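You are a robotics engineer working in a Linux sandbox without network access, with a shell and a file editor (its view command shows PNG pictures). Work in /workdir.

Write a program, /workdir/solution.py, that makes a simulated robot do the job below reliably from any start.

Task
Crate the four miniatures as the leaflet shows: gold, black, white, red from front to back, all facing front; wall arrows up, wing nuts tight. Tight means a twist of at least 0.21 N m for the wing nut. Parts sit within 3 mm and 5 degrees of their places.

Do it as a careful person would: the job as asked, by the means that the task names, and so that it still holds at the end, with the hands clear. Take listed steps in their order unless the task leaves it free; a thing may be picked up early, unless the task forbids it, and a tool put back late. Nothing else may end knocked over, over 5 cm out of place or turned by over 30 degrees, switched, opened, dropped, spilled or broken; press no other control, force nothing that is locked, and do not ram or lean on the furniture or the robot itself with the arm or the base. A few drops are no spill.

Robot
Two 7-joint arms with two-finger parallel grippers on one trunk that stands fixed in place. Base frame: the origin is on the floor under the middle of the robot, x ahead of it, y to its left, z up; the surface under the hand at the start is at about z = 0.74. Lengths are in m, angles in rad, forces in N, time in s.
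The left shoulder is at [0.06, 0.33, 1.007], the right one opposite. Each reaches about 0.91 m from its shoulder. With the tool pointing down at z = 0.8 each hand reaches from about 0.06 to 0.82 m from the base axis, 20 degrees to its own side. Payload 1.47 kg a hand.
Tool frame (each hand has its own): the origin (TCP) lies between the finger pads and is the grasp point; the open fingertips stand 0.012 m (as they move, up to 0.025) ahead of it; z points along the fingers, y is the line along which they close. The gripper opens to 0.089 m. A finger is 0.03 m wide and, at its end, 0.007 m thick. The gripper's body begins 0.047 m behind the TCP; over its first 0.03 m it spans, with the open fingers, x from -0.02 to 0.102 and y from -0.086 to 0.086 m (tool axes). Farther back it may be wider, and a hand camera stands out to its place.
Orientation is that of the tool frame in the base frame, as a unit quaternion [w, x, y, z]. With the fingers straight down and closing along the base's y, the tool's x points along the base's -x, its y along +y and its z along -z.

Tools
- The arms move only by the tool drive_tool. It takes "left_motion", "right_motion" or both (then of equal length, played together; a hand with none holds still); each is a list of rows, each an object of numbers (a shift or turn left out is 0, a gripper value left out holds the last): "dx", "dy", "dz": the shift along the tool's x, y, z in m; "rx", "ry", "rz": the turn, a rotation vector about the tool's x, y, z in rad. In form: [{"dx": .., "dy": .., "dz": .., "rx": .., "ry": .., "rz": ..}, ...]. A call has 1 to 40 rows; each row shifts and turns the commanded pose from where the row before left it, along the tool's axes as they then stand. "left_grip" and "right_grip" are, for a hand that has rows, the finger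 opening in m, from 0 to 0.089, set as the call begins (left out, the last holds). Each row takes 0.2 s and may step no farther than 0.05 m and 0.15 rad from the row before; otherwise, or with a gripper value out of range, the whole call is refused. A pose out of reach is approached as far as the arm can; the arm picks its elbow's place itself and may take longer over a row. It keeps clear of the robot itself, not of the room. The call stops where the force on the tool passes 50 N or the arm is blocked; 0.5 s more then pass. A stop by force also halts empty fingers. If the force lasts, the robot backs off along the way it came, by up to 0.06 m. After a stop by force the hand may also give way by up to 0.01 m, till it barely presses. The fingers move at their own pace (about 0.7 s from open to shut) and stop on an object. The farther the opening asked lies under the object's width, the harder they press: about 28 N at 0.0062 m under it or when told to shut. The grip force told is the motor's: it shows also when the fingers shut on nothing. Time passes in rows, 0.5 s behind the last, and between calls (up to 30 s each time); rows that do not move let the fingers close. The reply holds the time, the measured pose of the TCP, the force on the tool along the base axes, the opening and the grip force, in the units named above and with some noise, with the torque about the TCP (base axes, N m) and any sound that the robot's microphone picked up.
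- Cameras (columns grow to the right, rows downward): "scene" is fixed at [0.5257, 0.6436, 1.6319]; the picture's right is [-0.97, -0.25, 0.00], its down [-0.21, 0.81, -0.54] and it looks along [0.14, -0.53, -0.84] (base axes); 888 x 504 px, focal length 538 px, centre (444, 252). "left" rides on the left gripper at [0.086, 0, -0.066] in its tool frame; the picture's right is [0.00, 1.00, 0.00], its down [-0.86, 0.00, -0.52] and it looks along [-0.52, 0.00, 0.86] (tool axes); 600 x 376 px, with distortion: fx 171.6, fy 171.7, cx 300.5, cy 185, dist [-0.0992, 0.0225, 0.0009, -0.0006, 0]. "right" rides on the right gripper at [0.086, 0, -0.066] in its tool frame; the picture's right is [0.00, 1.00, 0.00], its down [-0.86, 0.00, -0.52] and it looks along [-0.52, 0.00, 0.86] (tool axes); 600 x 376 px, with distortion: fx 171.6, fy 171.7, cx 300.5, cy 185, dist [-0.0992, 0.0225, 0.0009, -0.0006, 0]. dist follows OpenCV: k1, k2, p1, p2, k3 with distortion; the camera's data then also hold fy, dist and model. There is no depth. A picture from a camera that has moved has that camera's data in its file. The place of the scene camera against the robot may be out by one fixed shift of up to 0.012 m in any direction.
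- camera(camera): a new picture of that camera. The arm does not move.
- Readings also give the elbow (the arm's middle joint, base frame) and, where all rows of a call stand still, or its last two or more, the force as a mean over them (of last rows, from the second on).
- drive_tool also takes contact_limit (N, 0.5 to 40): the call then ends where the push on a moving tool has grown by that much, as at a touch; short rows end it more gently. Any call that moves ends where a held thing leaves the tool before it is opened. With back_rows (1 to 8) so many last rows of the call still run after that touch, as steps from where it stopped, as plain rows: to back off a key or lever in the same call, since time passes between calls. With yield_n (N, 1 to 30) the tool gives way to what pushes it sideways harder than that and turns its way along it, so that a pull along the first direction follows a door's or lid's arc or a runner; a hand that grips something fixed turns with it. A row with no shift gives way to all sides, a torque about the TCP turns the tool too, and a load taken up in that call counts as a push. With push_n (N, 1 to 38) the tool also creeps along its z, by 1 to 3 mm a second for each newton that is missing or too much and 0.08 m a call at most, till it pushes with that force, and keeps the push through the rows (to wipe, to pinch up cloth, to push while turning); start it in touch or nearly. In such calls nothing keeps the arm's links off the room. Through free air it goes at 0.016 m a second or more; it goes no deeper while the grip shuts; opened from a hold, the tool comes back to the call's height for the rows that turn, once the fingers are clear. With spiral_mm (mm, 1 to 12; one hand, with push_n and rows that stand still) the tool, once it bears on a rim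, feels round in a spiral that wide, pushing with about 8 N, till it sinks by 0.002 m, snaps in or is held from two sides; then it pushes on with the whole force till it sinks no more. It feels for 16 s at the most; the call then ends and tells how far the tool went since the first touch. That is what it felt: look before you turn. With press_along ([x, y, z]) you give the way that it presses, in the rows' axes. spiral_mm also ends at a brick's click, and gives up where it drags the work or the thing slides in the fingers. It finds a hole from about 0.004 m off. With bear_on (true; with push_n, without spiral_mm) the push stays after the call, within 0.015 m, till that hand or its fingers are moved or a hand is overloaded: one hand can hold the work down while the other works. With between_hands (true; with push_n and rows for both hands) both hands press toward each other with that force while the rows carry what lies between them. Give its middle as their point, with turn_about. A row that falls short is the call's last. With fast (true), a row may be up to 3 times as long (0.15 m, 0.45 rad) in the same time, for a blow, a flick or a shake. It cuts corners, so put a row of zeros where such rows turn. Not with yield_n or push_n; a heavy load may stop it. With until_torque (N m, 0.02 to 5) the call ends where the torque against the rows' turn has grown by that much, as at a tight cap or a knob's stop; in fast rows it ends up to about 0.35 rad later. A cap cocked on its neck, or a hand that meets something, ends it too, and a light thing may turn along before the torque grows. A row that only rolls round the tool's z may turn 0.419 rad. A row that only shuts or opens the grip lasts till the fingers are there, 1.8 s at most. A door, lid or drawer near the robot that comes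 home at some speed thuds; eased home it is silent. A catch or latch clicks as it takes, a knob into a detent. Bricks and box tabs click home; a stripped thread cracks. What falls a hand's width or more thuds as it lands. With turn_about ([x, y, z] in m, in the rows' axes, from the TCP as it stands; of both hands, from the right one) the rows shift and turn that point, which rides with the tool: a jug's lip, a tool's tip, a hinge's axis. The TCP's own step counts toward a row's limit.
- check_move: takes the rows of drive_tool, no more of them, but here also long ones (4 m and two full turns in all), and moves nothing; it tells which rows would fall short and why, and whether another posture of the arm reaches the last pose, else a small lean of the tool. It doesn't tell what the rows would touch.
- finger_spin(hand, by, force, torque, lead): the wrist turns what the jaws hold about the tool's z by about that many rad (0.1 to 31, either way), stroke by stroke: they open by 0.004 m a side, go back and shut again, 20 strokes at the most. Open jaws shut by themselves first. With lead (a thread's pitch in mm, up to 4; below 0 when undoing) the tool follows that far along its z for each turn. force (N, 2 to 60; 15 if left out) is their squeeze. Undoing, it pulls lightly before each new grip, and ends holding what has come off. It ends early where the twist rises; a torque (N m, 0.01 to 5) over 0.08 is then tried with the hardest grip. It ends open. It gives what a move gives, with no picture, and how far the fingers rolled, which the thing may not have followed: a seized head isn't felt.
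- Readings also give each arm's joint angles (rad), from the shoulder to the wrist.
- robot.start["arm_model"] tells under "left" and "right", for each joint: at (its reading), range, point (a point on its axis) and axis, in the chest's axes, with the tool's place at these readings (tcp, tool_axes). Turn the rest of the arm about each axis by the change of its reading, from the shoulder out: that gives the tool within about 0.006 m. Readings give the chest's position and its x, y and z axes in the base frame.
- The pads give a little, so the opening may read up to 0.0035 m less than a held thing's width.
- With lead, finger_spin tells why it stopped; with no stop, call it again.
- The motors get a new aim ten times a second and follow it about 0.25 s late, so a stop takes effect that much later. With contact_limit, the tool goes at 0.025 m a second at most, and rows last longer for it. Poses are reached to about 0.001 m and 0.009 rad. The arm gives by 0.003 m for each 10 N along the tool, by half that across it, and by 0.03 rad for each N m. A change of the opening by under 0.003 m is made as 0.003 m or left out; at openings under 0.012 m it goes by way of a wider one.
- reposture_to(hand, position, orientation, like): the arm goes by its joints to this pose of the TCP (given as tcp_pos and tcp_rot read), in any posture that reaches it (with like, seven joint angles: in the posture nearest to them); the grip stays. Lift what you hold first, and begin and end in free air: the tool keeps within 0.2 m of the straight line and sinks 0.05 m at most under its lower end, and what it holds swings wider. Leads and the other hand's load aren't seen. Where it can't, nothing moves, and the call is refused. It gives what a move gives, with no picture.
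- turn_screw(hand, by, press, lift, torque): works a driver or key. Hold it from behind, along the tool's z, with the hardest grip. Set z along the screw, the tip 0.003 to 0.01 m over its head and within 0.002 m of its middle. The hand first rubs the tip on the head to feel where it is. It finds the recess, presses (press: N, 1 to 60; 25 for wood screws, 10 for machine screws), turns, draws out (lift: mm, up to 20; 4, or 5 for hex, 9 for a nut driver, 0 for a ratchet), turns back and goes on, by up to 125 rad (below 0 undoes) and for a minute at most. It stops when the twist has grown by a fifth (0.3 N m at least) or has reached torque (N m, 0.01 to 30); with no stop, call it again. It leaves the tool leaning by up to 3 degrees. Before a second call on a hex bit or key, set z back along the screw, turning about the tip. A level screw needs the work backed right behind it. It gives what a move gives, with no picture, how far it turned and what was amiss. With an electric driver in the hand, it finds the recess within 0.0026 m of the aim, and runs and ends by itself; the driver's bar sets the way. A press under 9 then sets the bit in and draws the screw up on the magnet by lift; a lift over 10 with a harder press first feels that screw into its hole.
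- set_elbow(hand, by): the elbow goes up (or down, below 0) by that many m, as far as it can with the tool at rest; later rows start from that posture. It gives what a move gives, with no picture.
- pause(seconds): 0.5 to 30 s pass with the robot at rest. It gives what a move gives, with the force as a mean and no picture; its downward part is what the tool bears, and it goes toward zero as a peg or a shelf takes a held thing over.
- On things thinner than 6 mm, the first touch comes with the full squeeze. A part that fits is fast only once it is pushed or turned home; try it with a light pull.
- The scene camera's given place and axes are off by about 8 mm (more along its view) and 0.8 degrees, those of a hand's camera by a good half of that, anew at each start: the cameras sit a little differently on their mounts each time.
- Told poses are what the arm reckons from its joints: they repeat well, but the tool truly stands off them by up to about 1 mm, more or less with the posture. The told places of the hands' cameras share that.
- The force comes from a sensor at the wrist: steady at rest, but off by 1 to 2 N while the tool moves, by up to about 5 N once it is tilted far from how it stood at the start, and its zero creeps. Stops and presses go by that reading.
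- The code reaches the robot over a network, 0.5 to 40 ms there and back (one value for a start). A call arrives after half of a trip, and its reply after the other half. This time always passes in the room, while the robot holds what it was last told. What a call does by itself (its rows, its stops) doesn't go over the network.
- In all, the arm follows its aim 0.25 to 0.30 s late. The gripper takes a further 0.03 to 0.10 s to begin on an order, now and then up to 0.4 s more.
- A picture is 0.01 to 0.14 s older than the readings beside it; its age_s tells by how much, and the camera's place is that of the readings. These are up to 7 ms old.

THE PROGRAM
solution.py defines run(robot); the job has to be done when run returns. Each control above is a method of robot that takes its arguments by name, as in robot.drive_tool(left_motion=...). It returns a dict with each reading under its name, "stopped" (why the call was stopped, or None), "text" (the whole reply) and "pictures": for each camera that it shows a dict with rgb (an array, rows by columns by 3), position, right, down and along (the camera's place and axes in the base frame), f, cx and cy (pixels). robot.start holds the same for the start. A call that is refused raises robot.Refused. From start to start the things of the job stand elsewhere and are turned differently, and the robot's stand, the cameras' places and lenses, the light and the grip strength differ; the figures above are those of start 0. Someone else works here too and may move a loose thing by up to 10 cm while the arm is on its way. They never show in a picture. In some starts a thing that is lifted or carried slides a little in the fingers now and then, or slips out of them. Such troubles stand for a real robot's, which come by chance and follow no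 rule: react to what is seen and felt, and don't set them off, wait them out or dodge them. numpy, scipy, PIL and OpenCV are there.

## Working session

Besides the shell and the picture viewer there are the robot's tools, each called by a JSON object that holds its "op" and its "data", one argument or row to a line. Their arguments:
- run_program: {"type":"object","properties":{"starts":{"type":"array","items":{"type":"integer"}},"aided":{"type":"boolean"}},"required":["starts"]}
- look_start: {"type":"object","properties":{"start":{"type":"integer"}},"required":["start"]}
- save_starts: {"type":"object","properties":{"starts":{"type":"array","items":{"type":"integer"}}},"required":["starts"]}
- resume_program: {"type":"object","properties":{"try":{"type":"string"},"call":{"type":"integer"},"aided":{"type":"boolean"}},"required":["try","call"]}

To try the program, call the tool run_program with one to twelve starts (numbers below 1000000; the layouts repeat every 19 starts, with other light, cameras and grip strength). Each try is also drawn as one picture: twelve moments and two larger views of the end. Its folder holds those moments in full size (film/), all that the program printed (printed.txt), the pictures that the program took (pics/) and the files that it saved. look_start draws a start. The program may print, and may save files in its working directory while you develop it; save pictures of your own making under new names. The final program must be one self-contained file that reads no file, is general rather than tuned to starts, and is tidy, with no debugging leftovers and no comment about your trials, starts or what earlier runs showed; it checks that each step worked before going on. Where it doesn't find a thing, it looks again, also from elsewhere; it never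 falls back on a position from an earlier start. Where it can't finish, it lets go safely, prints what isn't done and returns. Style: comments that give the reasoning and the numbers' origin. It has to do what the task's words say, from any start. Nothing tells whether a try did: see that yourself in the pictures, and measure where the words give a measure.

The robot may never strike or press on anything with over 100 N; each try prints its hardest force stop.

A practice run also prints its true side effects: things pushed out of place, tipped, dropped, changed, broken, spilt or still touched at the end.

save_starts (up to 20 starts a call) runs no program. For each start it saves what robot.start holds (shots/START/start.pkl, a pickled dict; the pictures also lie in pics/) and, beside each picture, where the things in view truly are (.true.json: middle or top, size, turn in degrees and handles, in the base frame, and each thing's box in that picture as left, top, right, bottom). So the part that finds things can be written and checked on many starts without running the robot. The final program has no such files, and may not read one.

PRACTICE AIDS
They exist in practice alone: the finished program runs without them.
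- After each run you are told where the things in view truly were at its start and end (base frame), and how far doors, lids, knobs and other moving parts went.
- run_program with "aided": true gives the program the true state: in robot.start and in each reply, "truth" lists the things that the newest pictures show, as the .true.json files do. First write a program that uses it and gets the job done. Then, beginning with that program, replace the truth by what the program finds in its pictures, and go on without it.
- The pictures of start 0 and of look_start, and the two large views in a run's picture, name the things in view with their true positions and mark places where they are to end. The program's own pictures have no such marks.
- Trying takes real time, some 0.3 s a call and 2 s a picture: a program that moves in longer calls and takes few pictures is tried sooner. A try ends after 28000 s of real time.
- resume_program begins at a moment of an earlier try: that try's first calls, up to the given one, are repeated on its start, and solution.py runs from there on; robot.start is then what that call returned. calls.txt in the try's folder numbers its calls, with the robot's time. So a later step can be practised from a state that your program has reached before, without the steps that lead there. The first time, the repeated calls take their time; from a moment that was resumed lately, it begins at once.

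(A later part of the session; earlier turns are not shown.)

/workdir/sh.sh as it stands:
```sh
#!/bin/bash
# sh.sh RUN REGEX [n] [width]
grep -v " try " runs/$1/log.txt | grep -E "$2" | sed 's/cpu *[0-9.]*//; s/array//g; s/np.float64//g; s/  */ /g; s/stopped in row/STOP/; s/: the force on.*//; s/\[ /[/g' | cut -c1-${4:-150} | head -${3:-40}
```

{"op": "run_program", "data": {
  "starts": [76,77,79,85,88,91],
  "aided": true
}}

```text
start 76: the program ran to its end; ended at 947 s after 611 calls; force stops 0; side effects: none; picture: runs/031_start76/film.png
truly, at the start (base frame, m): gold framed miniature middle [0.617, 0.22, 0.794], turned -90.0 degrees; crate wall middle [0.697, 0.385, 0.805], turned -90.0 degrees; black framed miniature middle [0.457, 0.22, 0.794], turned -90.0 degrees; crate wall middle [0.617, 0.385, 0.805], turned -90.0 degrees; white framed miniature middle [0.697, 0.22, 0.794], turned -90.0 degrees; crate wall middle [0.537, 0.385, 0.805], turned -90.0 degrees; red framed miniature middle [0.537, 0.22, 0.794], turned -90.0 degrees; crate wall middle [0.457, 0.385, 0.805], turned -90.0 degrees; black foam comb middle [0.492, -0.1, 0.762], turned -90.0 degrees; blue foam comb middle [0.657, -0.1, 0.761], turned -90.0 degrees; lid batten middle [0.499, 0.035, 0.755], turned 0.0 degrees; black foam comb middle [0.428, -0.275, 0.762], turned -7.0 degrees; blue foam comb middle [0.657, -0.158, 0.761], turned -90.0 degrees; lid batten middle [0.408, 0.026, 0.754], turned 14.0 degrees; crate lid middle [0.656, -0.368, 0.763], turned 90.0 degrees; wing nut middle [0.599, -0.244, 0.756], turned 169.0 degrees
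truly, at the end (base frame, m): gold framed miniature middle [0.617, 0.22, 0.794], turned -90.0 degrees; crate wall middle [0.697, 0.385, 0.805], turned -90.0 degrees; black framed miniature middle [0.457, 0.22, 0.794], turned -90.0 degrees; crate wall middle [0.617, 0.385, 0.805], turned -90.0 degrees; white framed miniature middle [0.697, 0.22, 0.794], turned -90.0 degrees; crate wall middle [0.537, 0.385, 0.805], turned -90.0 degrees; red framed miniature middle [0.537, 0.22, 0.794], turned -90.0 degrees; crate wall middle [0.457, 0.385, 0.805], turned -90.0 degrees; black foam comb middle [0.492, -0.1, 0.762], turned -90.0 degrees; blue foam comb middle [0.657, -0.1, 0.761], turned -90.0 degrees; lid batten middle [0.499, 0.035, 0.755], turned 0.0 degrees; black foam comb middle [0.428, -0.275, 0.762], turned -7.0 degrees; blue foam comb middle [0.657, -0.158, 0.761], turned -90.0 degrees; lid batten middle [0.408, 0.026, 0.754], turned 14.0 degrees; crate lid middle [0.656, -0.368, 0.763], turned 90.0 degrees; wing nut middle [0.691, -0.222, 0.755], turned 107.0 degrees

start 77: the program ran to its end; ended at 323 s after 181 calls; force stops 0; side effects: none; picture: runs/031_start77/film.png
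truly, at the start (base frame, m): gold framed miniature middle [0.567, 0.27, 0.794], turned -90.0 degrees; crate wall middle [0.647, 0.435, 0.805], turned -90.0 degrees; black framed miniature middle [0.407, 0.27, 0.794], turned -90.0 degrees; crate wall middle [0.567, 0.435, 0.805], turned -90.0 degrees; white framed miniature middle [0.647, 0.27, 0.794], turned -90.0 degrees; crate wall middle [0.487, 0.435, 0.805], turned -90.0 degrees; red framed miniature middle [0.487, 0.27, 0.794], turned -90.0 degrees; crate wall middle [0.407, 0.435, 0.805], turned -90.0 degrees; black foam comb middle [0.442, -0.05, 0.762], turned -90.0 degrees; blue foam comb middle [0.607, -0.05, 0.761], turned -90.0 degrees; lid batten middle [0.449, 0.085, 0.755], turned 0.0 degrees; black foam comb middle [0.344, -0.225, 0.753], turned -1.0 degrees; blue foam comb middle [0.607, -0.108, 0.761], turned -90.0 degrees; lid batten middle [0.397, 0.085, 0.755], turned 0.0 degrees; crate lid middle [0.656, -0.276, 0.763], turned -94.0 degrees; wing nut middle [0.512, -0.158, 0.756], turned 74.0 degrees
truly, at the end (base frame, m): gold framed miniature middle [0.567, 0.27, 0.794], turned -90.0 degrees; crate wall middle [0.647, 0.435, 0.805], turned -90.0 degrees; black framed miniature middle [0.407, 0.27, 0.794], turned -90.0 degrees; crate wall middle [0.567, 0.435, 0.805], turned -90.0 degrees; white framed miniature middle [0.647, 0.27, 0.794], turned -90.0 degrees; crate wall middle [0.487, 0.435, 0.805], turned -90.0 degrees; red framed miniature middle [0.487, 0.27, 0.794], turned -90.0 degrees; crate wall middle [0.407, 0.435, 0.805], turned -90.0 degrees; black foam comb middle [0.442, -0.05, 0.762], turned -90.0 degrees; blue foam comb middle [0.607, -0.05, 0.761], turned -90.0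 degrees; lid batten middle [0.449, 0.085, 0.755], turned 0.0 degrees; black foam comb middle [0.344, -0.225, 0.753], turned -1.0 degrees; blue foam comb middle [0.607, -0.108, 0.761], turned -90.0 degrees; lid batten middle [0.397, 0.085, 0.755], turned 0.0 degrees; crate lid middle [0.656, -0.276, 0.763], turned -94.0 degrees; wing nut middle [0.487, -0.136, 0.758], turned 165.0 degrees

start 79: the program ran to its end; ended at 914 s after 578 calls; force stops 0; side effects: none; picture: runs/031_start79/film.png
truly, at the start (base frame, m): gold framed miniature middle [0.467, 0.17, 0.794], turned -90.0 degrees; crate wall middle [0.547, 0.335, 0.805], turned -90.0 degrees; black framed miniature middle [0.307, 0.17, 0.794], turned -90.0 degrees; crate wall middle [0.467, 0.335, 0.805], turned -90.0 degrees; white framed miniature middle [0.547, 0.17, 0.794], turned -90.0 degrees; crate wall middle [0.387, 0.335, 0.805], turned -90.0 degrees; red framed miniature middle [0.387, 0.17, 0.794], turned -90.0 degrees; crate wall middle [0.307, 0.335, 0.805], turned -90.0 degrees; black foam comb middle [0.342, -0.15, 0.762], turned -90.0 degrees; blue foam comb middle [0.507, -0.15, 0.761], turned -90.0 degrees; lid batten middle [0.349, -0.015, 0.755], turned 0.0 degrees; black foam comb middle [0.265, -0.362, 0.762], turned -166.0 degrees; blue foam comb middle [0.507, -0.208, 0.761], turned -90.0 degrees; lid batten middle [0.297, -0.015, 0.755], turned 0.0 degrees; crate lid middle [0.487, -0.345, 0.763], turned -90.0 degrees; wing nut middle [0.431, -0.471, 0.747], turned -83.0 degrees
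truly, at the end (base frame, m): gold framed miniature middle [0.467, 0.17, 0.794], turned -90.0 degrees; crate wall middle [0.547, 0.335, 0.805], turned -90.0 degrees; black framed miniature middle [0.307, 0.17, 0.794], turned -90.0 degrees; crate wall middle [0.467, 0.335, 0.805], turned -90.0 degrees; white framed miniature middle [0.547, 0.17, 0.794], turned -90.0 degrees; crate wall middle [0.387, 0.335, 0.805], turned -90.0 degrees; red framed miniature middle [0.387, 0.17, 0.794], turned -90.0 degrees; crate wall middle [0.307, 0.335, 0.805], turned -90.0 degrees; black foam comb middle [0.342, -0.15, 0.762], turned -90.0 degrees; blue foam comb middle [0.507, -0.15, 0.761], turned -90.0 degrees; lid batten middle [0.349, -0.015, 0.755], turned 0.0 degrees; black foam comb middle [0.265, -0.362, 0.762], turned -166.0 degrees; blue foam comb middle [0.507, -0.208, 0.761], turned -90.0 degrees; lid batten middle [0.297, -0.015, 0.755], turned 0.0 degrees; crate lid middle [0.487, -0.345, 0.763], turned -90.0 degrees; wing nut middle [0.343, -0.275, 0.755], turned -131.0 degrees

start 85: the program ran to its end; ended at 407 s after 240 calls; force stops 0; side effects: none; picture: runs/031_start85/film.png
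truly, at the start (base frame, m): gold framed miniature middle [0.667, 0.27, 0.794], turned -90.0 degrees; crate wall middle [0.747, 0.435, 0.805], turned -90.0 degrees; black framed miniature middle [0.507, 0.27, 0.794], turned -90.0 degrees; crate wall middle [0.667, 0.435, 0.805], turned -90.0 degrees; white framed miniature middle [0.747, 0.27, 0.794], turned -90.0 degrees; crate wall middle [0.587, 0.435, 0.805], turned -90.0 degrees; red framed miniature middle [0.587, 0.27, 0.794], turned -90.0 degrees; crate wall middle [0.507, 0.435, 0.805], turned -90.0 degrees; black foam comb middle [0.542, -0.05, 0.762], turned -90.0 degrees; blue foam comb middle [0.707, -0.05, 0.761], turned -90.0 degrees; lid batten middle [0.54, 0.101, 0.755], turned 166.0 degrees; black foam comb middle [0.542, -0.108, 0.762], turned -90.0 degrees; blue foam comb middle [0.501, -0.321, 0.761], turned 17.0 degrees; lid batten middle [0.475, 0.075, 0.755], turned -1.0 degrees; crate lid middle [0.782, -0.266, 0.763], turned -149.0 degrees; wing nut middle [0.575, -0.176, 0.756], turned 94.0 degrees
truly, at the end (base frame, m): gold framed miniature middle [0.667, 0.27, 0.794], turned -90.0 degrees; crate wall middle [0.747, 0.435, 0.805], turned -90.0 degrees; black framed miniature middle [0.507, 0.27, 0.794], turned -90.0 degrees; crate wall middle [0.667, 0.435, 0.805], turned -90.0 degrees; white framed miniature middle [0.747, 0.27, 0.794], turned -90.0 degrees; crate wall middle [0.587, 0.435, 0.805], turned -90.0 degrees; red framed miniature middle [0.587, 0.27, 0.794], turned -90.0 degrees; crate wall middle [0.507, 0.435, 0.805], turned -90.0 degrees; black foam comb middle [0.542, -0.05, 0.762], turned -90.0 degrees; blue foam comb middle [0.707, -0.05, 0.761], turned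 -90.0 degrees; lid batten middle [0.54, 0.101, 0.755], turned 166.0 degrees; black foam comb middle [0.542, -0.107, 0.762], turned -90.0 degrees; blue foam comb middle [0.501, -0.321, 0.761], turned 17.0 degrees; lid batten middle [0.475, 0.075, 0.755], turned -1.0 degrees; crate lid middle [0.782, -0.266, 0.763], turned -149.0 degrees; wing nut middle [0.567, -0.174, 0.758], turned 160.0 degrees

start 88: the program ran to its end; ended at 284 s after 158 calls; force stops 0; side effects: none; picture: runs/031_start88/film.png
truly, at the start (base frame, m): gold framed miniature middle [0.567, 0.17, 0.794], turned -90.0 degrees; crate wall middle [0.647, 0.335, 0.805], turned -90.0 degrees; black framed miniature middle [0.407, 0.17, 0.794], turned -90.0 degrees; crate wall middle [0.567, 0.335, 0.805], turned -90.0 degrees; white framed miniature middle [0.647, 0.17, 0.794], turned -90.0 degrees; crate wall middle [0.487, 0.335, 0.805], turned -90.0 degrees; red framed miniature middle [0.487, 0.17, 0.794], turned -90.0 degrees; crate wall middle [0.407, 0.335, 0.805], turned -90.0 degrees; black foam comb middle [0.442, -0.15, 0.762], turned -90.0 degrees; blue foam comb middle [0.607, -0.15, 0.761], turned -90.0 degrees; lid batten middle [0.449, -0.015, 0.755], turned 0.0 degrees; black foam comb middle [0.442, -0.208, 0.762], turned -90.0 degrees; blue foam comb middle [0.607, -0.208, 0.761], turned -90.0 degrees; lid batten middle [0.397, -0.015, 0.755], turned 0.0 degrees; crate lid middle [0.587, -0.345, 0.763], turned -90.0 degrees; wing nut middle [0.456, -0.365, 0.756], turned 10.0 degrees
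truly, at the end (base frame, m): gold framed miniature middle [0.567, 0.17, 0.794], turned -90.0 degrees; crate wall middle [0.647, 0.335, 0.805], turned -90.0 degrees; black framed miniature middle [0.407, 0.17, 0.794], turned -90.0 degrees; crate wall middle [0.567, 0.335, 0.805], turned -90.0 degrees; white framed miniature middle [0.647, 0.17, 0.794], turned -90.0 degrees; crate wall middle [0.487, 0.335, 0.805], turned -90.0 degrees; red framed miniature middle [0.487, 0.17, 0.794], turned -90.0 degrees; crate wall middle [0.407, 0.335, 0.805], turned -90.0 degrees; black foam comb middle [0.442, -0.15, 0.762], turned -90.0 degrees; blue foam comb middle [0.607, -0.15, 0.761], turned -90.0 degrees; lid batten middle [0.449, -0.015, 0.755], turned 0.0 degrees; black foam comb middle [0.442, -0.208, 0.762], turned -90.0 degrees; blue foam comb middle [0.607, -0.208, 0.761], turned -90.0 degrees; lid batten middle [0.397, -0.015, 0.755], turned 0.0 degrees; crate lid middle [0.587, -0.345, 0.763], turned -90.0 degrees; wing nut middle [0.388, -0.364, 0.755], turned -45.0 degrees

start 91: the program ran to its end; ended at 329 s after 190 calls; force stops 0; side effects: none; picture: runs/031_start91/film.png
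truly, at the start (base frame, m): gold framed miniature middle [0.567, 0.27, 0.794], turned -90.0 degrees; crate wall middle [0.647, 0.435, 0.805], turned -90.0 degrees; black framed miniature middle [0.407, 0.27, 0.794], turned -90.0 degrees; crate wall middle [0.567, 0.435, 0.805], turned -90.0 degrees; white framed miniature middle [0.647, 0.27, 0.794], turned -90.0 degrees; crate wall middle [0.487, 0.435, 0.805], turned -90.0 degrees; red framed miniature middle [0.487, 0.27, 0.794], turned -90.0 degrees; crate wall middle [0.407, 0.435, 0.805], turned -90.0 degrees; black foam comb middle [0.442, -0.05, 0.762], turned -90.0 degrees; blue foam comb middle [0.656, -0.059, 0.761], turned -93.0 degrees; lid batten middle [0.471, 0.097, 0.755], turned 179.0 degrees; black foam comb middle [0.331, -0.143, 0.753], turned 8.0 degrees; blue foam comb middle [0.607, -0.108, 0.761], turned -90.0 degrees; lid batten middle [0.397, 0.085, 0.755], turned 0.0 degrees; crate lid middle [0.637, -0.244, 0.763], turned 16.0 degrees; wing nut middle [0.441, -0.199, 0.756], turned -151.0 degrees
truly, at the end (base frame, m): gold framed miniature middle [0.567, 0.27, 0.794], turned -90.0 degrees; crate wall middle [0.647, 0.435, 0.805], turned -90.0 degrees; black framed miniature middle [0.407, 0.27, 0.794], turned -90.0 degrees; crate wall middle [0.567, 0.435, 0.805], turned -90.0 degrees; white framed miniature middle [0.647, 0.27, 0.794], turned -90.0 degrees; crate wall middle [0.487, 0.435, 0.805], turned -90.0 degrees; red framed miniature middle [0.487, 0.27, 0.794], turned -90.0 degrees; crate wall middle [0.407, 0.435, 0.805], turned -90.0 degrees; black foam comb middle [0.442, -0.05, 0.762], turned -90.0 degrees; blue foam comb middle [0.656, -0.059, 0.761], turned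 -93.0 degrees; lid batten middle [0.471, 0.097, 0.755], turned 179.0 degrees; black foam comb middle [0.331, -0.143, 0.753], turned 8.0 degrees; blue foam comb middle [0.607, -0.108, 0.761], turned -90.0 degrees; lid batten middle [0.397, 0.085, 0.755], turned 0.0 degrees; crate lid middle [0.637, -0.244, 0.763], turned 16.0 degrees; wing nut middle [0.406, -0.205, 0.758], turned 109.0 degrees
```

```bash
cd /workdir && for d in runs/031_*; do echo "== $d"; ./sh.sh ${d#runs/} "ASIDE|shut|TROUB|RESULT|Error|SOUGHT" 60 200 | sed 's/, /,/g' | awk '/NO ASIDE/{printf "NOASIDE "; next} /ASIDE/{printf "\n %s %s c%s ",$4,$5,$8; next} /shut/{printf "shut%s ",$3; next} /SOUGHT/{gsub(/[][()]/,""); split($7,a,","); printf "moved%d z%s ",sqrt((a[1]-$4)^2+(a[2]-$5)^2),a[6]; next} /RESULT/{printf "=> %s ",$NF; next}{printf "%s ",$0}' | cut -c1-170; echo; done
```

```text
== runs/031_start76

 True 90 c6.0 shut32.0 moved3 z => 1.0 
 False 90 c20.0 shut12.8  139.2 TROUBLE the nut is not where it should be None [0.0887,0.0456] moved15 z-0.32 
 True 90 c6.0 shut32.5 moved0 z-0.1  244.0 TROUBLE the nut is not where it should be None [0.0464,0.0456] moved724 z moved637 z moved205 z  295.8 TROUBLE the nut is not w
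 True 90 c6.0 shut31.6  549.2 TROUBLE the nut has left the fingers stopped (right hand): the held thing left the tool; the commanded pose is now the measured one [0.0464,
 True 90 c6.0 shut32.5 moved2 z 
 True 90 c6.0 shut3.2  669.4 TROUBLE the nut is not where it should be None [0.0464,0.0461] moved24 z => 0.9999999999999997 
 False 90 c6.0 shut12.8  727.0 TROUBLE the nut is not where it should be None [0.0464,0.0456] moved29 z-0.14  752.5 TROUBLE the nut is not where it should be None [0.0464
 True 90 c6.0 shut32.0 moved1 z  855.4 TROUBLE the nut is not where it should be None [0.0464,0.0461] moved8 z 
 True 90 c6.0 shut32.5 moved6 z1. 

== runs/031_start77

 True 90 c6.0 shut31.1 moved1 z1. => 1.0 
 True 90 c6.0 shut31.4 moved4 z1. => 0.9999999999999999 
 True 90 c6.0 shut31.8 moved2 z => 1.0 
 True 90 c6.0 shut31.1 moved2 z1. => 1.0 

== runs/031_start79

 True 90 c6.0 shut32.3 moved4 z => 1.0 
 False 90 c21.0 shut18.0 
 True 90 c6.0 shut31.3  171.1 TROUBLE the nut has twisted in the fingers None [0.0122,0.0462] 
 True 90 c6.0 shut32.3 moved424 z moved190 z  292.4 TROUBLE the nut is not where it should be None [0.0459,0.0462] moved141 z-0.22  320.2 TROUBLE the nut is not where it 
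 False 90 c6.0 shut12.2  452.2 TROUBLE the nut is not where it should be None [0.0459,0.0456] moved15 z  480.8 TROUBLE the nut is not where it should be None [0.0459,0.04
 False 90 c6.0 shut32.0 
 True 180 c6.0 shut10.5  645.1 TROUBLE the nut is not where it should be None [0.0459,0.0275] moved6 z  670.5 TROUBLE the nut is not where it should be None [0.0459,0.027
 True 90 c6.0 shut32.0 moved2 z  772.0 TROUBLE the nut is not where it should be None [0.0459,0.0275] moved17 z  796.9 TROUBLE the nut is not where it should be None [0.0

== runs/031_start85

 True 90 c6.0 shut31.9 moved3 z => 1.0 
 True 90 c6.0 shut31.2 moved3 z => 1.0 
 False 90 c22.0 shut17.5 
 True 90 c6.0 shut13.3  227.5 TROUBLE the nut is not where it should be None [0.0889,0.046] moved26 z-0.11 
 True 90 c6.0 shut32.7 moved9 z1. => 0.9999999999999999 
 True 90 c6.0 shut31.5 moved4 z1. => 1.0 

== runs/031_start88
NOASIDE => 6.123233995736766e-17 
 False 90 c6.0 shut31.3 
 False 90 c6.0 shut31.3 
 False 90 c6.0 shut31.7 
 False 90 c6.0 shut31.0 => -0.0007610130413933754 
 True 90 c6.0 shut31.3 moved3 z => 1.0 => 1.0 

== runs/031_start91

 True 90 c6.0 shut32.0 moved3 z => 1.0 
 True 90 c6.0 shut31.6 moved4 z => 0.9999999999999998 
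 True 90 c6.0 shut31.2 moved4 z => 1.0 
 True 90 c6.0 shut31.2 moved3 z => 1.0 
```

```bash
cd /workdir && ls runs | tail -20 && wc -l src/*.py && cat w.sh sh.sh build.sh
```

```text
026_start62
027_start62
028_start76
028_start77
028_start79
028_start81
028_start84
028_start85
028_start87
028_start88
028_start91
028_start92
029_start92
030_start92
031_start76
031_start77
031_start79
031_start85
031_start88
031_start91
    82 src/10_geometry.py
   238 src/20_shapes.py
   232 src/30_fit.py
   249 src/40_arm.py
   349 src/50_find.py
   159 src/55_locate.py
   299 src/60_plan.py
    28 src/65_leaflet.py
   353 src/70_job.py
   395 src/80_handle.py
   277 src/90_pack.py
    11 src/x1.py
    11 src/x10.py
    34 src/x11.py
    30 src/x12.py
    21 src/x12b.py
    11 src/x13.py
    10 src/x14.py
     4 src/x15.py
    43 src/x16.py
    13 src/x17.py
    16 src/x18.py
    17 src/x19.py
    12 src/x2.py
    20 src/x20.py
    17 src/x3.py
    19 src/x4.py
    20 src/x5.py
    19 src/x6.py
    20 src/x7.py
    31 src/x8.py
     5 src/x9.py
    79 src/x_base.py
    27 src/x_dev.py
  3151 total
#!/bin/bash
# w.sh RUN T0 T1 [width] [exclude]
grep -v " try " runs/$1/log.txt | sed 's/cpu *[0-9.]*//; s/array//g; s/np.float64//g; s/  */ /g; s/stopped in row/STOP/; s/: the force on.*//; s/\[ /[/g; s/the commanded.*//' | awk -v a=$2 -v b=$3 '$1>=a && $1<=b' | grep -vE "${5:-ODD|SAVE}" | cut -c1-${4:-140}
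#!/bin/bash
# sh.sh RUN REGEX [n] [width]
grep -v " try " runs/$1/log.txt | grep -E "$2" | sed 's/cpu *[0-9.]*//; s/array//g; s/np.float64//g; s/  */ /g; s/stopped in row/STOP/; s/: the force on.*//; s/\[ /[/g' | cut -c1-${4:-150} | head -${3:-40}
#!/bin/bash
# ./build.sh [extra dev file]: concatenates the final sources (plus dev hooks and a dev file) into solution.py
cd /workdir; if [ -n "$1" ]; then cat src/[1-9][0-9]_*.py src/x_dev.py $1 > solution.py; else cat src/[1-9][0-9]_*.py > solution.py; fi; python -m py_compile solution.py
```

```bash
cd /workdir && cat src/80_handle.py
```

```text
# ------------------------------------------------------------------ handling parts

# How far a fit may move a part in its seat, and one in the fingers (in the tool's axes).
SEATED = (0.002, 0.002, 0.002, 0.02, 0.02, 0.02)
GRIPPED = np.array((0.003, 0.0002, 0.003, 0.003, 0.04, 0.003))
# Aims (mm) for a part that catches on the rim of its seat; the errors of sight stay under 1.5 mm.
FEELS = [(0, 0), (0, 0)] + [(r * np.cos(a), r * np.sin(a)) for r in (0.8, 1.5) for a in np.arange(6) * 2.4 + r]


def gripping(arm, part):
    """Whether the shut jaws stand as wide as the part."""
    hold = part.move.hold
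    return max(hold.width - hold.give, EMPTY) < arm.opening < hold.width + 0.002


def between_pads(pose, hold):
    """A part's pose on the tool as the pads allow it: centred and in line with them, but slid and swung at will."""
    return nudge(as_six(pose @ hold.pose) * (1, 0, 1, 0, 1, 0)) @ inverse(hold.pose)


class Handler(Cell):
    """Takes parts up and sets them down."""

    def watch(self, worker, way, point):
        """Brings the idle arm to look on from the side: a hand's own camera sees a flat part
        only edge on, and can't tell how it has swung or slid between the pads."""
        lowest = worker.linkage.solve(way.poses[0], way.angles)
        theirs = np.vstack([worker.hull(angles) for angles in (worker.angles, lowest) if angles is not None])
        for angles in itertools.islice(self.room.watch_postures(worker.other, point, theirs), 4):
            if self.swing(worker.other, angles):
                break
        note('   watch', not worker.other.parked, worker.other.pose[:3, 3] - point)

    def observe(self, arm):
        """The working hand's picture, and the other's if it is looking on."""
        views = [arm.look()]
        if not arm.other.parked:
            views.append(arm.other.look())
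            views[1].watched, views[1].mount = views[0], copy.copy(views[1].mount)
        return views

    def measure(self, part, views):
        """Measures the crate, and against it a part that is held or packed.  False if the part isn't seen there."""
        self.follow_crate(views, part)
        before, slack, guesses = part.pose, np.array(SEATED), [part.pose]
        if part.hand:
            # It may have slid down by some mm, and swung.  A nut is too small to be measured better than it was gripped.
            slack = (GRIPPED.reshape(2, 3) @ np.abs(before[:3, :3])).ravel()
            slack *= (0.2, 1, 1, 1, 0.3, 1) if part.kind == "nut" else 1
            guesses = [turn(y=swung * DEG) @ between_pads(shift(*-slid * MM * views[0].tool[2, :3]) @ before, part.move.hold)
                       for slid, swung in ((0, 0), (4, 0), (8, 0), (4, 6), (4, -6), (12, 0))[:2 if part.kind == "nut" else 6]]
        best, pose = 0.0, before
        for part.pose in guesses:
            reaches = (8, 5, 3, 2) if part.hand and part.kind != "nut" else (4, 2)
            (support, count), = fit(views, [part], {part: slack}, self.things, reaches)
            if support > best + 0.03:
                best, pose = support, part.pose
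            if best > 0.65:
                break
        seen = best > 0.45 and count > 30
        part.pose = pose if seen else before
        if seen:
            free = {self.crate: np.multiply(NUDGED, 0.5), part: slack / 2, **{v.mount: ASKEW for v in views if v.watched}}
            fit(views, [t for t in self.shell() if t is not part] + [part], free, self.things, (2, 2))
        part.seat = None if part.hand else inverse(self.crate.pose) @ part.pose
        note('   ', part.kind, '%.2f %d' % (best, count), as_six(part.pose @ part.move.hold.pose if part.hand else part.seat) * 1000)
        self.arrange()
        return seen

    def check_hold(self, arm):
        if not gripping(arm, arm.held):
            raise Trouble(f"the {arm.held.kind} has twisted in the fingers")

    def creep(self, arm, *goals):
        """Moves where nothing should be touched, slowly enough to stop softly if something is."""
        if not arm.move(*goals, step=5 * MM, contact_limit=8):
            raise Trouble(f"the {arm.hand} hand was stopped on its way down")

    def descend(self, arm, way, height):
        """Comes down a way until this high over its end."""
        self.go(arm, way.angles)
        arm.exit = way.poses
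        self.creep(arm, *[pose for pose in way.poses[::-1] if pose[2, 3] > way.poses[0][2, 3] + height - MM])

    def touch_mat(self):
        """Sight leaves the board's height open by 3 mm, too much for a nut.  One touch with shut fingers,
        on a spot where a nut could stand, settles it.  Returns how much higher it lies than was seen."""
        arm, probe = self.right, Thing("nut", np.eye(4))
        way = next(filter(None, (self.room.way_to(arm, probe, spot, holds("nut")[0]) for spot in self.free_spots(probe, 0.012))), None)
        if way is None:
            raise Trouble("no spot on the mat is free")
        arm.grip(0)
        self.descend(arm, way, 0)
        rest = arm.read("contact_force")[2]
        for _ in range(18):
            arm.move(shift(z=-MM) @ arm.aim)
            if arm.read("contact_force")[2] > rest + 2:
                rise = arm.pose[2, 3] - tip_reach(0) - self.board.pose[2, 3]
                note('TOUCH rise %.2f z %.2f' % (rise * 1000, (rise + self.board.pose[2, 3]) * 1000), arm.read("contact_force")[2] - rest, arm.opening)
                arm.retreat()
                return rise
        raise Trouble("the mat is not where it was seen")

    def confirm(self, part, view):
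        """Measures a part anew where it lies.  False if it isn't there: true fits find 0.55 to 0.9 of its edges."""
        if part.seat is not None:
            self.measure(part, [view])
            return True
        if part.stray:      # it has just been measured from five sides
            return True
        before, small = part.pose, part.kind == "nut"
        (support, count), = fit([view], [part], {part: slack_at_rest(part)}, self.things, (4, 3, 2) if small else (8, 5, 3, 2))
        note('   confirm', '%.2f %d' % (support, count), as_six(inverse(before) @ part.pose) * 1000, 'views', view.n)
        seen = support > (0.35 if small else 0.5) and count >= 20
        part.pose = part.pose if seen else before
        if small:
            bed(part, self.ground(part.middle)[0])
        return seen or count < 20

    def reach_round(self, arm, part, move):
        """Brings the open fingers round a part, from 40 mm away.  False if something stops them."""
        back, stages = move.source.back, move.hold.stages
        tool = part.pose @ (stages[0][0] if stages else move.hold.pose)
        # A part that leans would drop when the upper finger pushes it, so the lower one meets it first.
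        tool = tool @ shift(y=MM * np.sign(tool[2, 1]) * (abs(tool[2, 1]) > 0.15 and not stages))
        # A lying nut's lower wing may touch the ground, so the fingers feel for that and stay just over it.
        feel = 2.5 * MM * (part.kind == "nut" and abs(part.pose[2, 2]) < 0.7)
        if arm.move(shift(*0.04 * back) @ tool, shift(*6 * MM * back) @ tool, step=5 * MM, contact_limit=6):
            if not arm.move(shift(z=-feel) @ tool, step=MM, contact_limit=4) and feel:
                note('   ground', (arm.pose[:3, 3] - tool[:3, 3]) * 1000, arm.read('contact_force'))
                arm.move(shift(z=MM) @ arm.aim)
        note('   down', as_six(inverse(tool) @ arm.pose) * 1000, arm.read('contact_force'), arm.reply['stopped'], 'q3 %.2f' % arm.angles[2])
        if (arm.pose - tool)[:3, 3] @ back > 3 * MM:
            return False
        for pose, opening in stages[1:]:
            arrived = arm.move(part.pose @ pose, step=3 * MM, contact_limit=12)
            note('   scoop', arrived, arm.read('contact_force'), arm.opening)
            if not arrived:
                return False
            if move.hold.width < opening < arm.opening - 5 * MM:
                arm.grip(opening)
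        return True

    def grasp(self, part, move):
        """Shuts the fingers on a part."""
        arm, way, part.move = move.arm, move.source, move
        arm.retreat()
        arm.grip(way.opening)
        # A last look from 60 mm up, in case someone has moved the part.
        self.descend(arm, way, 0.06)
        if self.confirm(part, arm.look()):
            if self.reach_round(arm, part, move):
                arm.grip(0)
                note('   shut %.1f' % (arm.opening * 1000), arm.read('contact_force'), arm.read('gripper_force'))
                if gripping(arm, part):
                    return
                arm.grip(way.opening)
            self.room.failures.append(way.poses[0])
            arm.move(shift(*0.03 * way.back) @ arm.aim, step=5 * MM)
        raise missing(part)

    def pick(self, part, move):
        """Takes a part up into free air."""
        arm, lift = move.arm, move.lift
        self.grasp(part, move)
        # Whatever leans on it will have moved.
        for other in self.others(part):
            other.lost |= other.stray and self.room.clearance([(other.shape, other.pose)], self.others(part) + self.room.fixtures) < 0.01
        part.refuge = (move.goal, move.target) if part.stray else (part.pose, move.source)
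        upright = part.pose[2, 2] > 0.7
        part.pose = inverse(move.hold.pose) if move.hold.stages else between_pads(inverse(arm.pose) @ part.pose, move.hold)
        arm.held, arm.exit, part.hand, part.seat, part.stray = part, lift.poses, arm.hand, None, False
        if "comb" in part.kind and upright:
            part.shape = comb_shape(part.kind, round(arm.opening / MM + 0.5))
        arm.move(shift(*0.025 * lift.back) @ arm.aim, step=6 * MM)
        note('   lifted', arm.read('contact_force'), arm.opening)
        arm.retreat()
        self.check_hold(arm)

    def release(self, arm, opening):
        arm.let_go()
        arm.grip(opening)
        note('   open', arm.read('contact_force'))
        if abs(arm.aim[2, 1]) > 0.5:        # a tipped part lies on the lower finger, which is drawn out from under it
            arm.move(arm.aim @ shift(z=-0.03), step=4 * MM)
        arm.move(shift(z=0.02) @ arm.aim, step=5 * MM)

    def lower(self, arm, tool, entry, beyond=4 * MM):
        """Lowers the tool by feel to a pose and a little beyond.  Returns how far above the pose it ended.
        A stop takes effect 0.25 s late, so the rows are short wherever a touch is likely."""
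        rest = arm.read("contact_force")
        legs = [(entry - 4 * MM, MM), (3 * MM, 4 * MM)] if entry > 0.01 else []
        legs, eased = legs + [(-beyond, MM)], 0
        while legs and eased < 6:
            height, step = legs[0]
            if arm.move(shift(z=height) @ tool, step=step, contact_limit=4):
                legs.pop(0)
                continue
            aside = (arm.read("contact_force") - rest) * (1, 1, 0)
            note('   stop', (arm.pose[:3, 3] - tool[:3, 3]) * 1000, arm.read('contact_force') - rest)
            if np.linalg.norm(aside) < 1.5:
                break
            # It binds in its guides: give way to that, at the arm's 0.15 mm for each newton and a little more.
            tool, eased = shift(*0.25 * MM * aside) @ tool, eased + 1
        note('   lowered', (arm.pose[:3, 3] - tool[:3, 3]) * 1000, arm.read('contact_force') - rest, 'q3 %.2f' % arm.angles[2])
        return arm.pose[2, 3] - tool[2, 3]

    def set_down(self, arm, goal, way):
        """Sets the held part down by feel: a plate in a rack, any other on the mat."""
        part = arm.held
        if part.kind in RACK_DEPTH:
            entry = RACK_DEPTH[part.kind] * MM
            if not self.insert(arm, way, lambda: goal, entry, entry - 5 * MM):
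                self.lower(arm, goal @ inverse(part.pose), entry)
        else:
            self.descend(arm, way, 0.04)
            tool = goal @ inverse(part.pose)
            if arm.move(shift(z=6 * MM) @ tool, step=4 * MM, contact_limit=4):
                # Pressed down, a nut would pivot on its wing tips.
                self.lower(arm, tool, 0, 4 * MM * (part.kind != "nut"))
        self.release(arm, way.opening)
        # A plate may have toppled, and a part that was let go on its edge has rolled.
        part.vague, part.lost = part.kind == "nut", part.kind in RACK_DEPTH or np.abs(goal[2, :3]).max() < 0.99
        arm.retreat()

    def allowance(self, kind, seat):
        """The seat, moved as the parts under it have settled within their play."""
        if kind == "miniature":
            (y0, x0), (y1, x1) = sorted(tuple(t.seat[1::-1, 3]) for t in self.parts("black comb", True))
            return shift((x0 + x1) / 2) @ seat @ turn(z=-(x1 - x0) / (y1 - y0))
        if kind == "blue comb":
            tops = [apply(t.seat, [(-seat[1, 3], 0, FRAME_HEIGHT * MM)])[0, 0] for t in self.parts("miniature", True)]
            return shift(np.mean(tops)) @ seat
        return seat

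    def insert(self, arm, way, place, entry, enough):
        """Brings the held part down between its guides, which begin at the height entry.  place() gives its goal,
        which moves as the crate is measured.  True once it has come within enough of that."""
        part = arm.held
        self.go(arm, way.angles)
        self.check_hold(arm)
        self.watch(arm, way, place()[:3, 3] + (0, 0, entry))
        self.measure(part, self.observe(arm))
        arm.exit = way.poses
        for feel in FEELS[:3 if part.kind == "nut" else None]:
            def aim():
                return shift(*np.array(feel) * MM) @ place() @ inverse(part.pose)

            above = [pose for pose in way.poses[::-1] if arm.aim[2, 3] > pose[2, 3] > aim()[2, 3] + entry + 0.03]
            self.creep(arm, *above, shift(z=entry + 10 * MM) @ aim())
            self.check_hold(arm)
            self.measure(part, self.observe(arm))
            tool = arm.centre(shift(z=entry + 3 * MM) @ aim()) @ aim()
            # A wall is let go in its grooves, with nothing under it to feel for.
            height = self.lower(arm, tool, entry, 0 if entry > 0.1 else 4 * MM)
            if part.kind == "nut" and height > enough:
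                # The robot's own search is quicker, and by now the crate is too heavy to be dragged along by it.
                before = arm.pose
                arm.drive([arm.aim] * 2, push_n=4, spiral_mm=4)
                height = arm.pose[2, 3] - tool[2, 3]
                note('   spiralled', (arm.pose - before)[:3, 3] * 1000, height * 1000, arm.read('contact_force'))
            self.check_hold(arm)
            if height < enough:
                note('   feel', feel)
                return True
            arm.move(shift(z=tool[2, 3] + entry + 8 * MM - arm.aim[2, 3]) @ arm.aim, step=8 * MM)
        return False

    def leave(self, part, move):
        """Lets go of a part in its seat and measures how it sits.  False if it isn't seen there."""
        self.release(move.arm, move.target.opening)
        move.arm.retreat()
        part.seat = inverse(self.crate.pose) @ shift(z=-LET_GO[part.kind] * MM) @ part.pose
        self.arrange()
        return self.measure(part, self.observe(move.arm))

    def drag(self, part, goal):
        """Slides the crate over the mat to a pose, held by one of its own parts."""
        move = self.room.best_move(part, part.pose, [goal @ part.seat])
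        if not move:
            raise Trouble("the crate can't be slid")
        arm = move.arm
        self.grasp(part, move)
        start, slide = arm.pose, goal @ inverse(self.crate.pose)
        # Pushed at the lid's height it would tip, so once shut it is carried just clear of the mat.
        # It weighs 12 N, for which the arm gives by 4 mm.
        arm.move(shift(z=9 * MM * (part.kind == "lid")) @ arm.aim, step=2 * MM)
        note('   raised', (arm.pose - start)[:3, 3] * 1000, arm.read('contact_force'), arm.read('moment'))
        arm.move(flat(*slide[:2, 3], 0, yaw_of(slide)) @ arm.aim, step=4 * MM, contact_limit=25)
        note('   dragged', as_six(slide) * 1000, (arm.pose[:3, 3] - start[:3, 3]) * 1000, arm.read('contact_force'), arm.read('moment'), arm.opening, arm.reply['stopped'])
        arm.move(shift(z=start[2, 3] - arm.aim[2, 3] - MM) @ arm.aim, step=MM)
        note('   set', (arm.pose - start)[:3, 3] * 1000, arm.read('contact_force'), arm.read('moment'))
        self.arrange([self.crate], [arm.pose @ inverse(start) @ self.crate.pose])
        arm.grip(move.target.opening)
        arm.exit = move.target.poses
        arm.retreat()
        self.follow_crate([arm.look()])


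# ------------------------------------------------------------------ screwing a nut down

# Open by 19 mm, the fingers make a fork that clears the nut's body by 3 mm a side and meets the wings
# after 0.55 rad.  The fingertips go in at 4 mm over the batten, and back over the wings at 29 mm.
FORK, PLAY, FORK_LOW, FORK_HIGH = 0.019, 0.55, 4.0, 29.0
# A stroke runs this far to each side of the middle of the wrist's range, which leaves 1.1 rad for tightening.
STROKE = (np.pi + PLAY) / 2
# Torques in N m: a nut runs at 0.03; the task asks 0.21, and the reading is good to about 0.03.
SNUG, TIGHT = 0.1, 0.3


class Fastener(Handler):
    def spanner(self, arm, nut, height, roll):
        """The upright tool over a nut's stud; at roll 0 the wrist is in the middle of its range."""
        stud = apply(self.crate.pose, nut.seat[:3, 3])
        x, y, _ = stud - arm.linkage.shoulder
        return pointing_down(stud + (0, 0, height * MM + tip_reach(FORK)), np.arctan2(y, x) - roll)

    def roll_of(self, arm, nut, pose):
        return wrap(yaw_of(self.spanner(arm, nut, 0, 0)) - yaw_of(pose))

    def start_thread(self, arm, nut, seat):
        """A third of a turn under a light push (1 mm of the arm's give is 3 N) makes the thread take."""
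        # The nut has found the stud better than the camera could.
        nut.seat = shift(*apply(inverse(self.crate.pose) @ arm.pose, nut.pose[:3, 3])[:2], seat[2, 3])
        self.go(arm.other, arm.other.park)
        arm.move(shift(z=-MM) @ arm.aim)
        arm.roll(min(2.1, 2.8 - self.roll_of(arm, nut, arm.aim)), 0.2, until_torque=2 * SNUG)
        note('   started', arm.pose[:3, 3] * 1000, arm.read('contact_force'), arm.read('moment'), arm.opening, arm.reply['stopped'])
        self.release(arm, FORK)
        self.mark_wings(nut, arm.aim)

    def mark_wings(self, nut, pose):
        nut.seat = flat(*nut.seat[:3, 3], yaw_of(inverse(self.crate.pose) @ pose))
        self.arrange()

    def engage(self, arm, nut):
        """Winds the wrist back over the wings and lowers the fork round them.  Returns the roll."""
        for error in (0, 0.5, -0.5, 1.0, -1.0, 1.5):
            roll = (self.roll_of(arm, nut, nut.pose) + error + 2.4) % np.pi - 2.4
            now = self.roll_of(arm, nut, arm.aim)
            arm.move(self.spanner(arm, nut, FORK_HIGH, now))
            arm.roll(roll - now)
            if abs(arm.angles[2]) > 0.5:
                # The elbow has drifted.  The swing that sets it upright dips by about 12 mm on its way.
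                high = self.spanner(arm, nut, FORK_HIGH + 30, roll)
                angles = arm.linkage.solve(high)
                note('   elbow', arm.angles, angles)
                if angles is not None and arm.move(high):
                    arm.swing(angles)
                arm.move(self.spanner(arm, nut, FORK_HIGH, roll))
            if arm.move(self.spanner(arm, nut, FORK_LOW, roll), step=5 * MM, contact_limit=4):
                return roll
            note('   fork blocked', arm.pose[:3, 3] * 1000 - nut.pose[:3, 3] * 1000, arm.read('contact_force'), error)
        raise Trouble("the fingers don't go round the nut")

    def screw_down(self, nut):
        """Half a turn a stroke till the nut is snug, which takes six turns; then it is tightened."""
        arm = nut.move.arm
        if np.linalg.norm(arm.pose[:3, 3] - nut.middle) > 0.04:
            arm.grip(FORK)
            self.descend(arm, nut.move.target, 0.06)
            self.follow_crate([arm.look()])
        while nut.turns < 10:
            roll = self.engage(arm, nut)
            idle = arm.read("moment")[2]
            ran = arm.roll(STROKE - roll, until_torque=SNUG)
            end = self.roll_of(arm, nut, arm.aim)
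            nut.turns += max(end - PLAY - roll, 0.1) / (2 * np.pi)
            self.mark_wings(nut, arm.aim @ turn(z=-PLAY))
            note('   stroke %.2f' % nut.turns, 'roll %.2f %.2f' % (roll, end), arm.pose[:3, 3] * 1000, arm.read('contact_force'), arm.read('moment'), arm.opening, 'q3 %.2f' % arm.angles[2], ran)
            if not ran and self.tighten(arm, nut, idle):
                note('   TIGHT after %.2f turns' % nut.turns)
                nut.tight = True
                arm.retreat()
                return
        raise Trouble("the nut doesn't take on its thread")

    def tighten(self, arm, nut, idle):
        """Open jaws would be prised apart, so they shut on the nut's body, and the wings come to bear on the pads.
        The torque is read at rest after each small step; it rises by 5 N m a rad at the most."""
        arm.roll(-0.3)
        arm.grip(0)
        torque, steps = 0.0, 0
        while torque < TIGHT and self.roll_of(arm, nut, arm.aim) < 2.85 and steps < 30:
            arm.roll(np.clip((TIGHT + 0.04 - torque) / 5, 0.015, 0.06))
            torque, steps = arm.read("moment")[2] - idle, steps + 1
        note('   torque %.2f' % torque, 'idle', idle, 'steps', steps, 'roll %.3f' % self.roll_of(arm, nut, arm.pose), arm.read('contact_force'), arm.opening)
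        # Across the shut pads the wings stand 0.3 rad behind.
        self.mark_wings(nut, arm.aim @ turn(z=-0.3))
        arm.roll(-0.1)
        arm.grip(FORK)
        arm.roll(-0.2)
        return torque >= TIGHT
```

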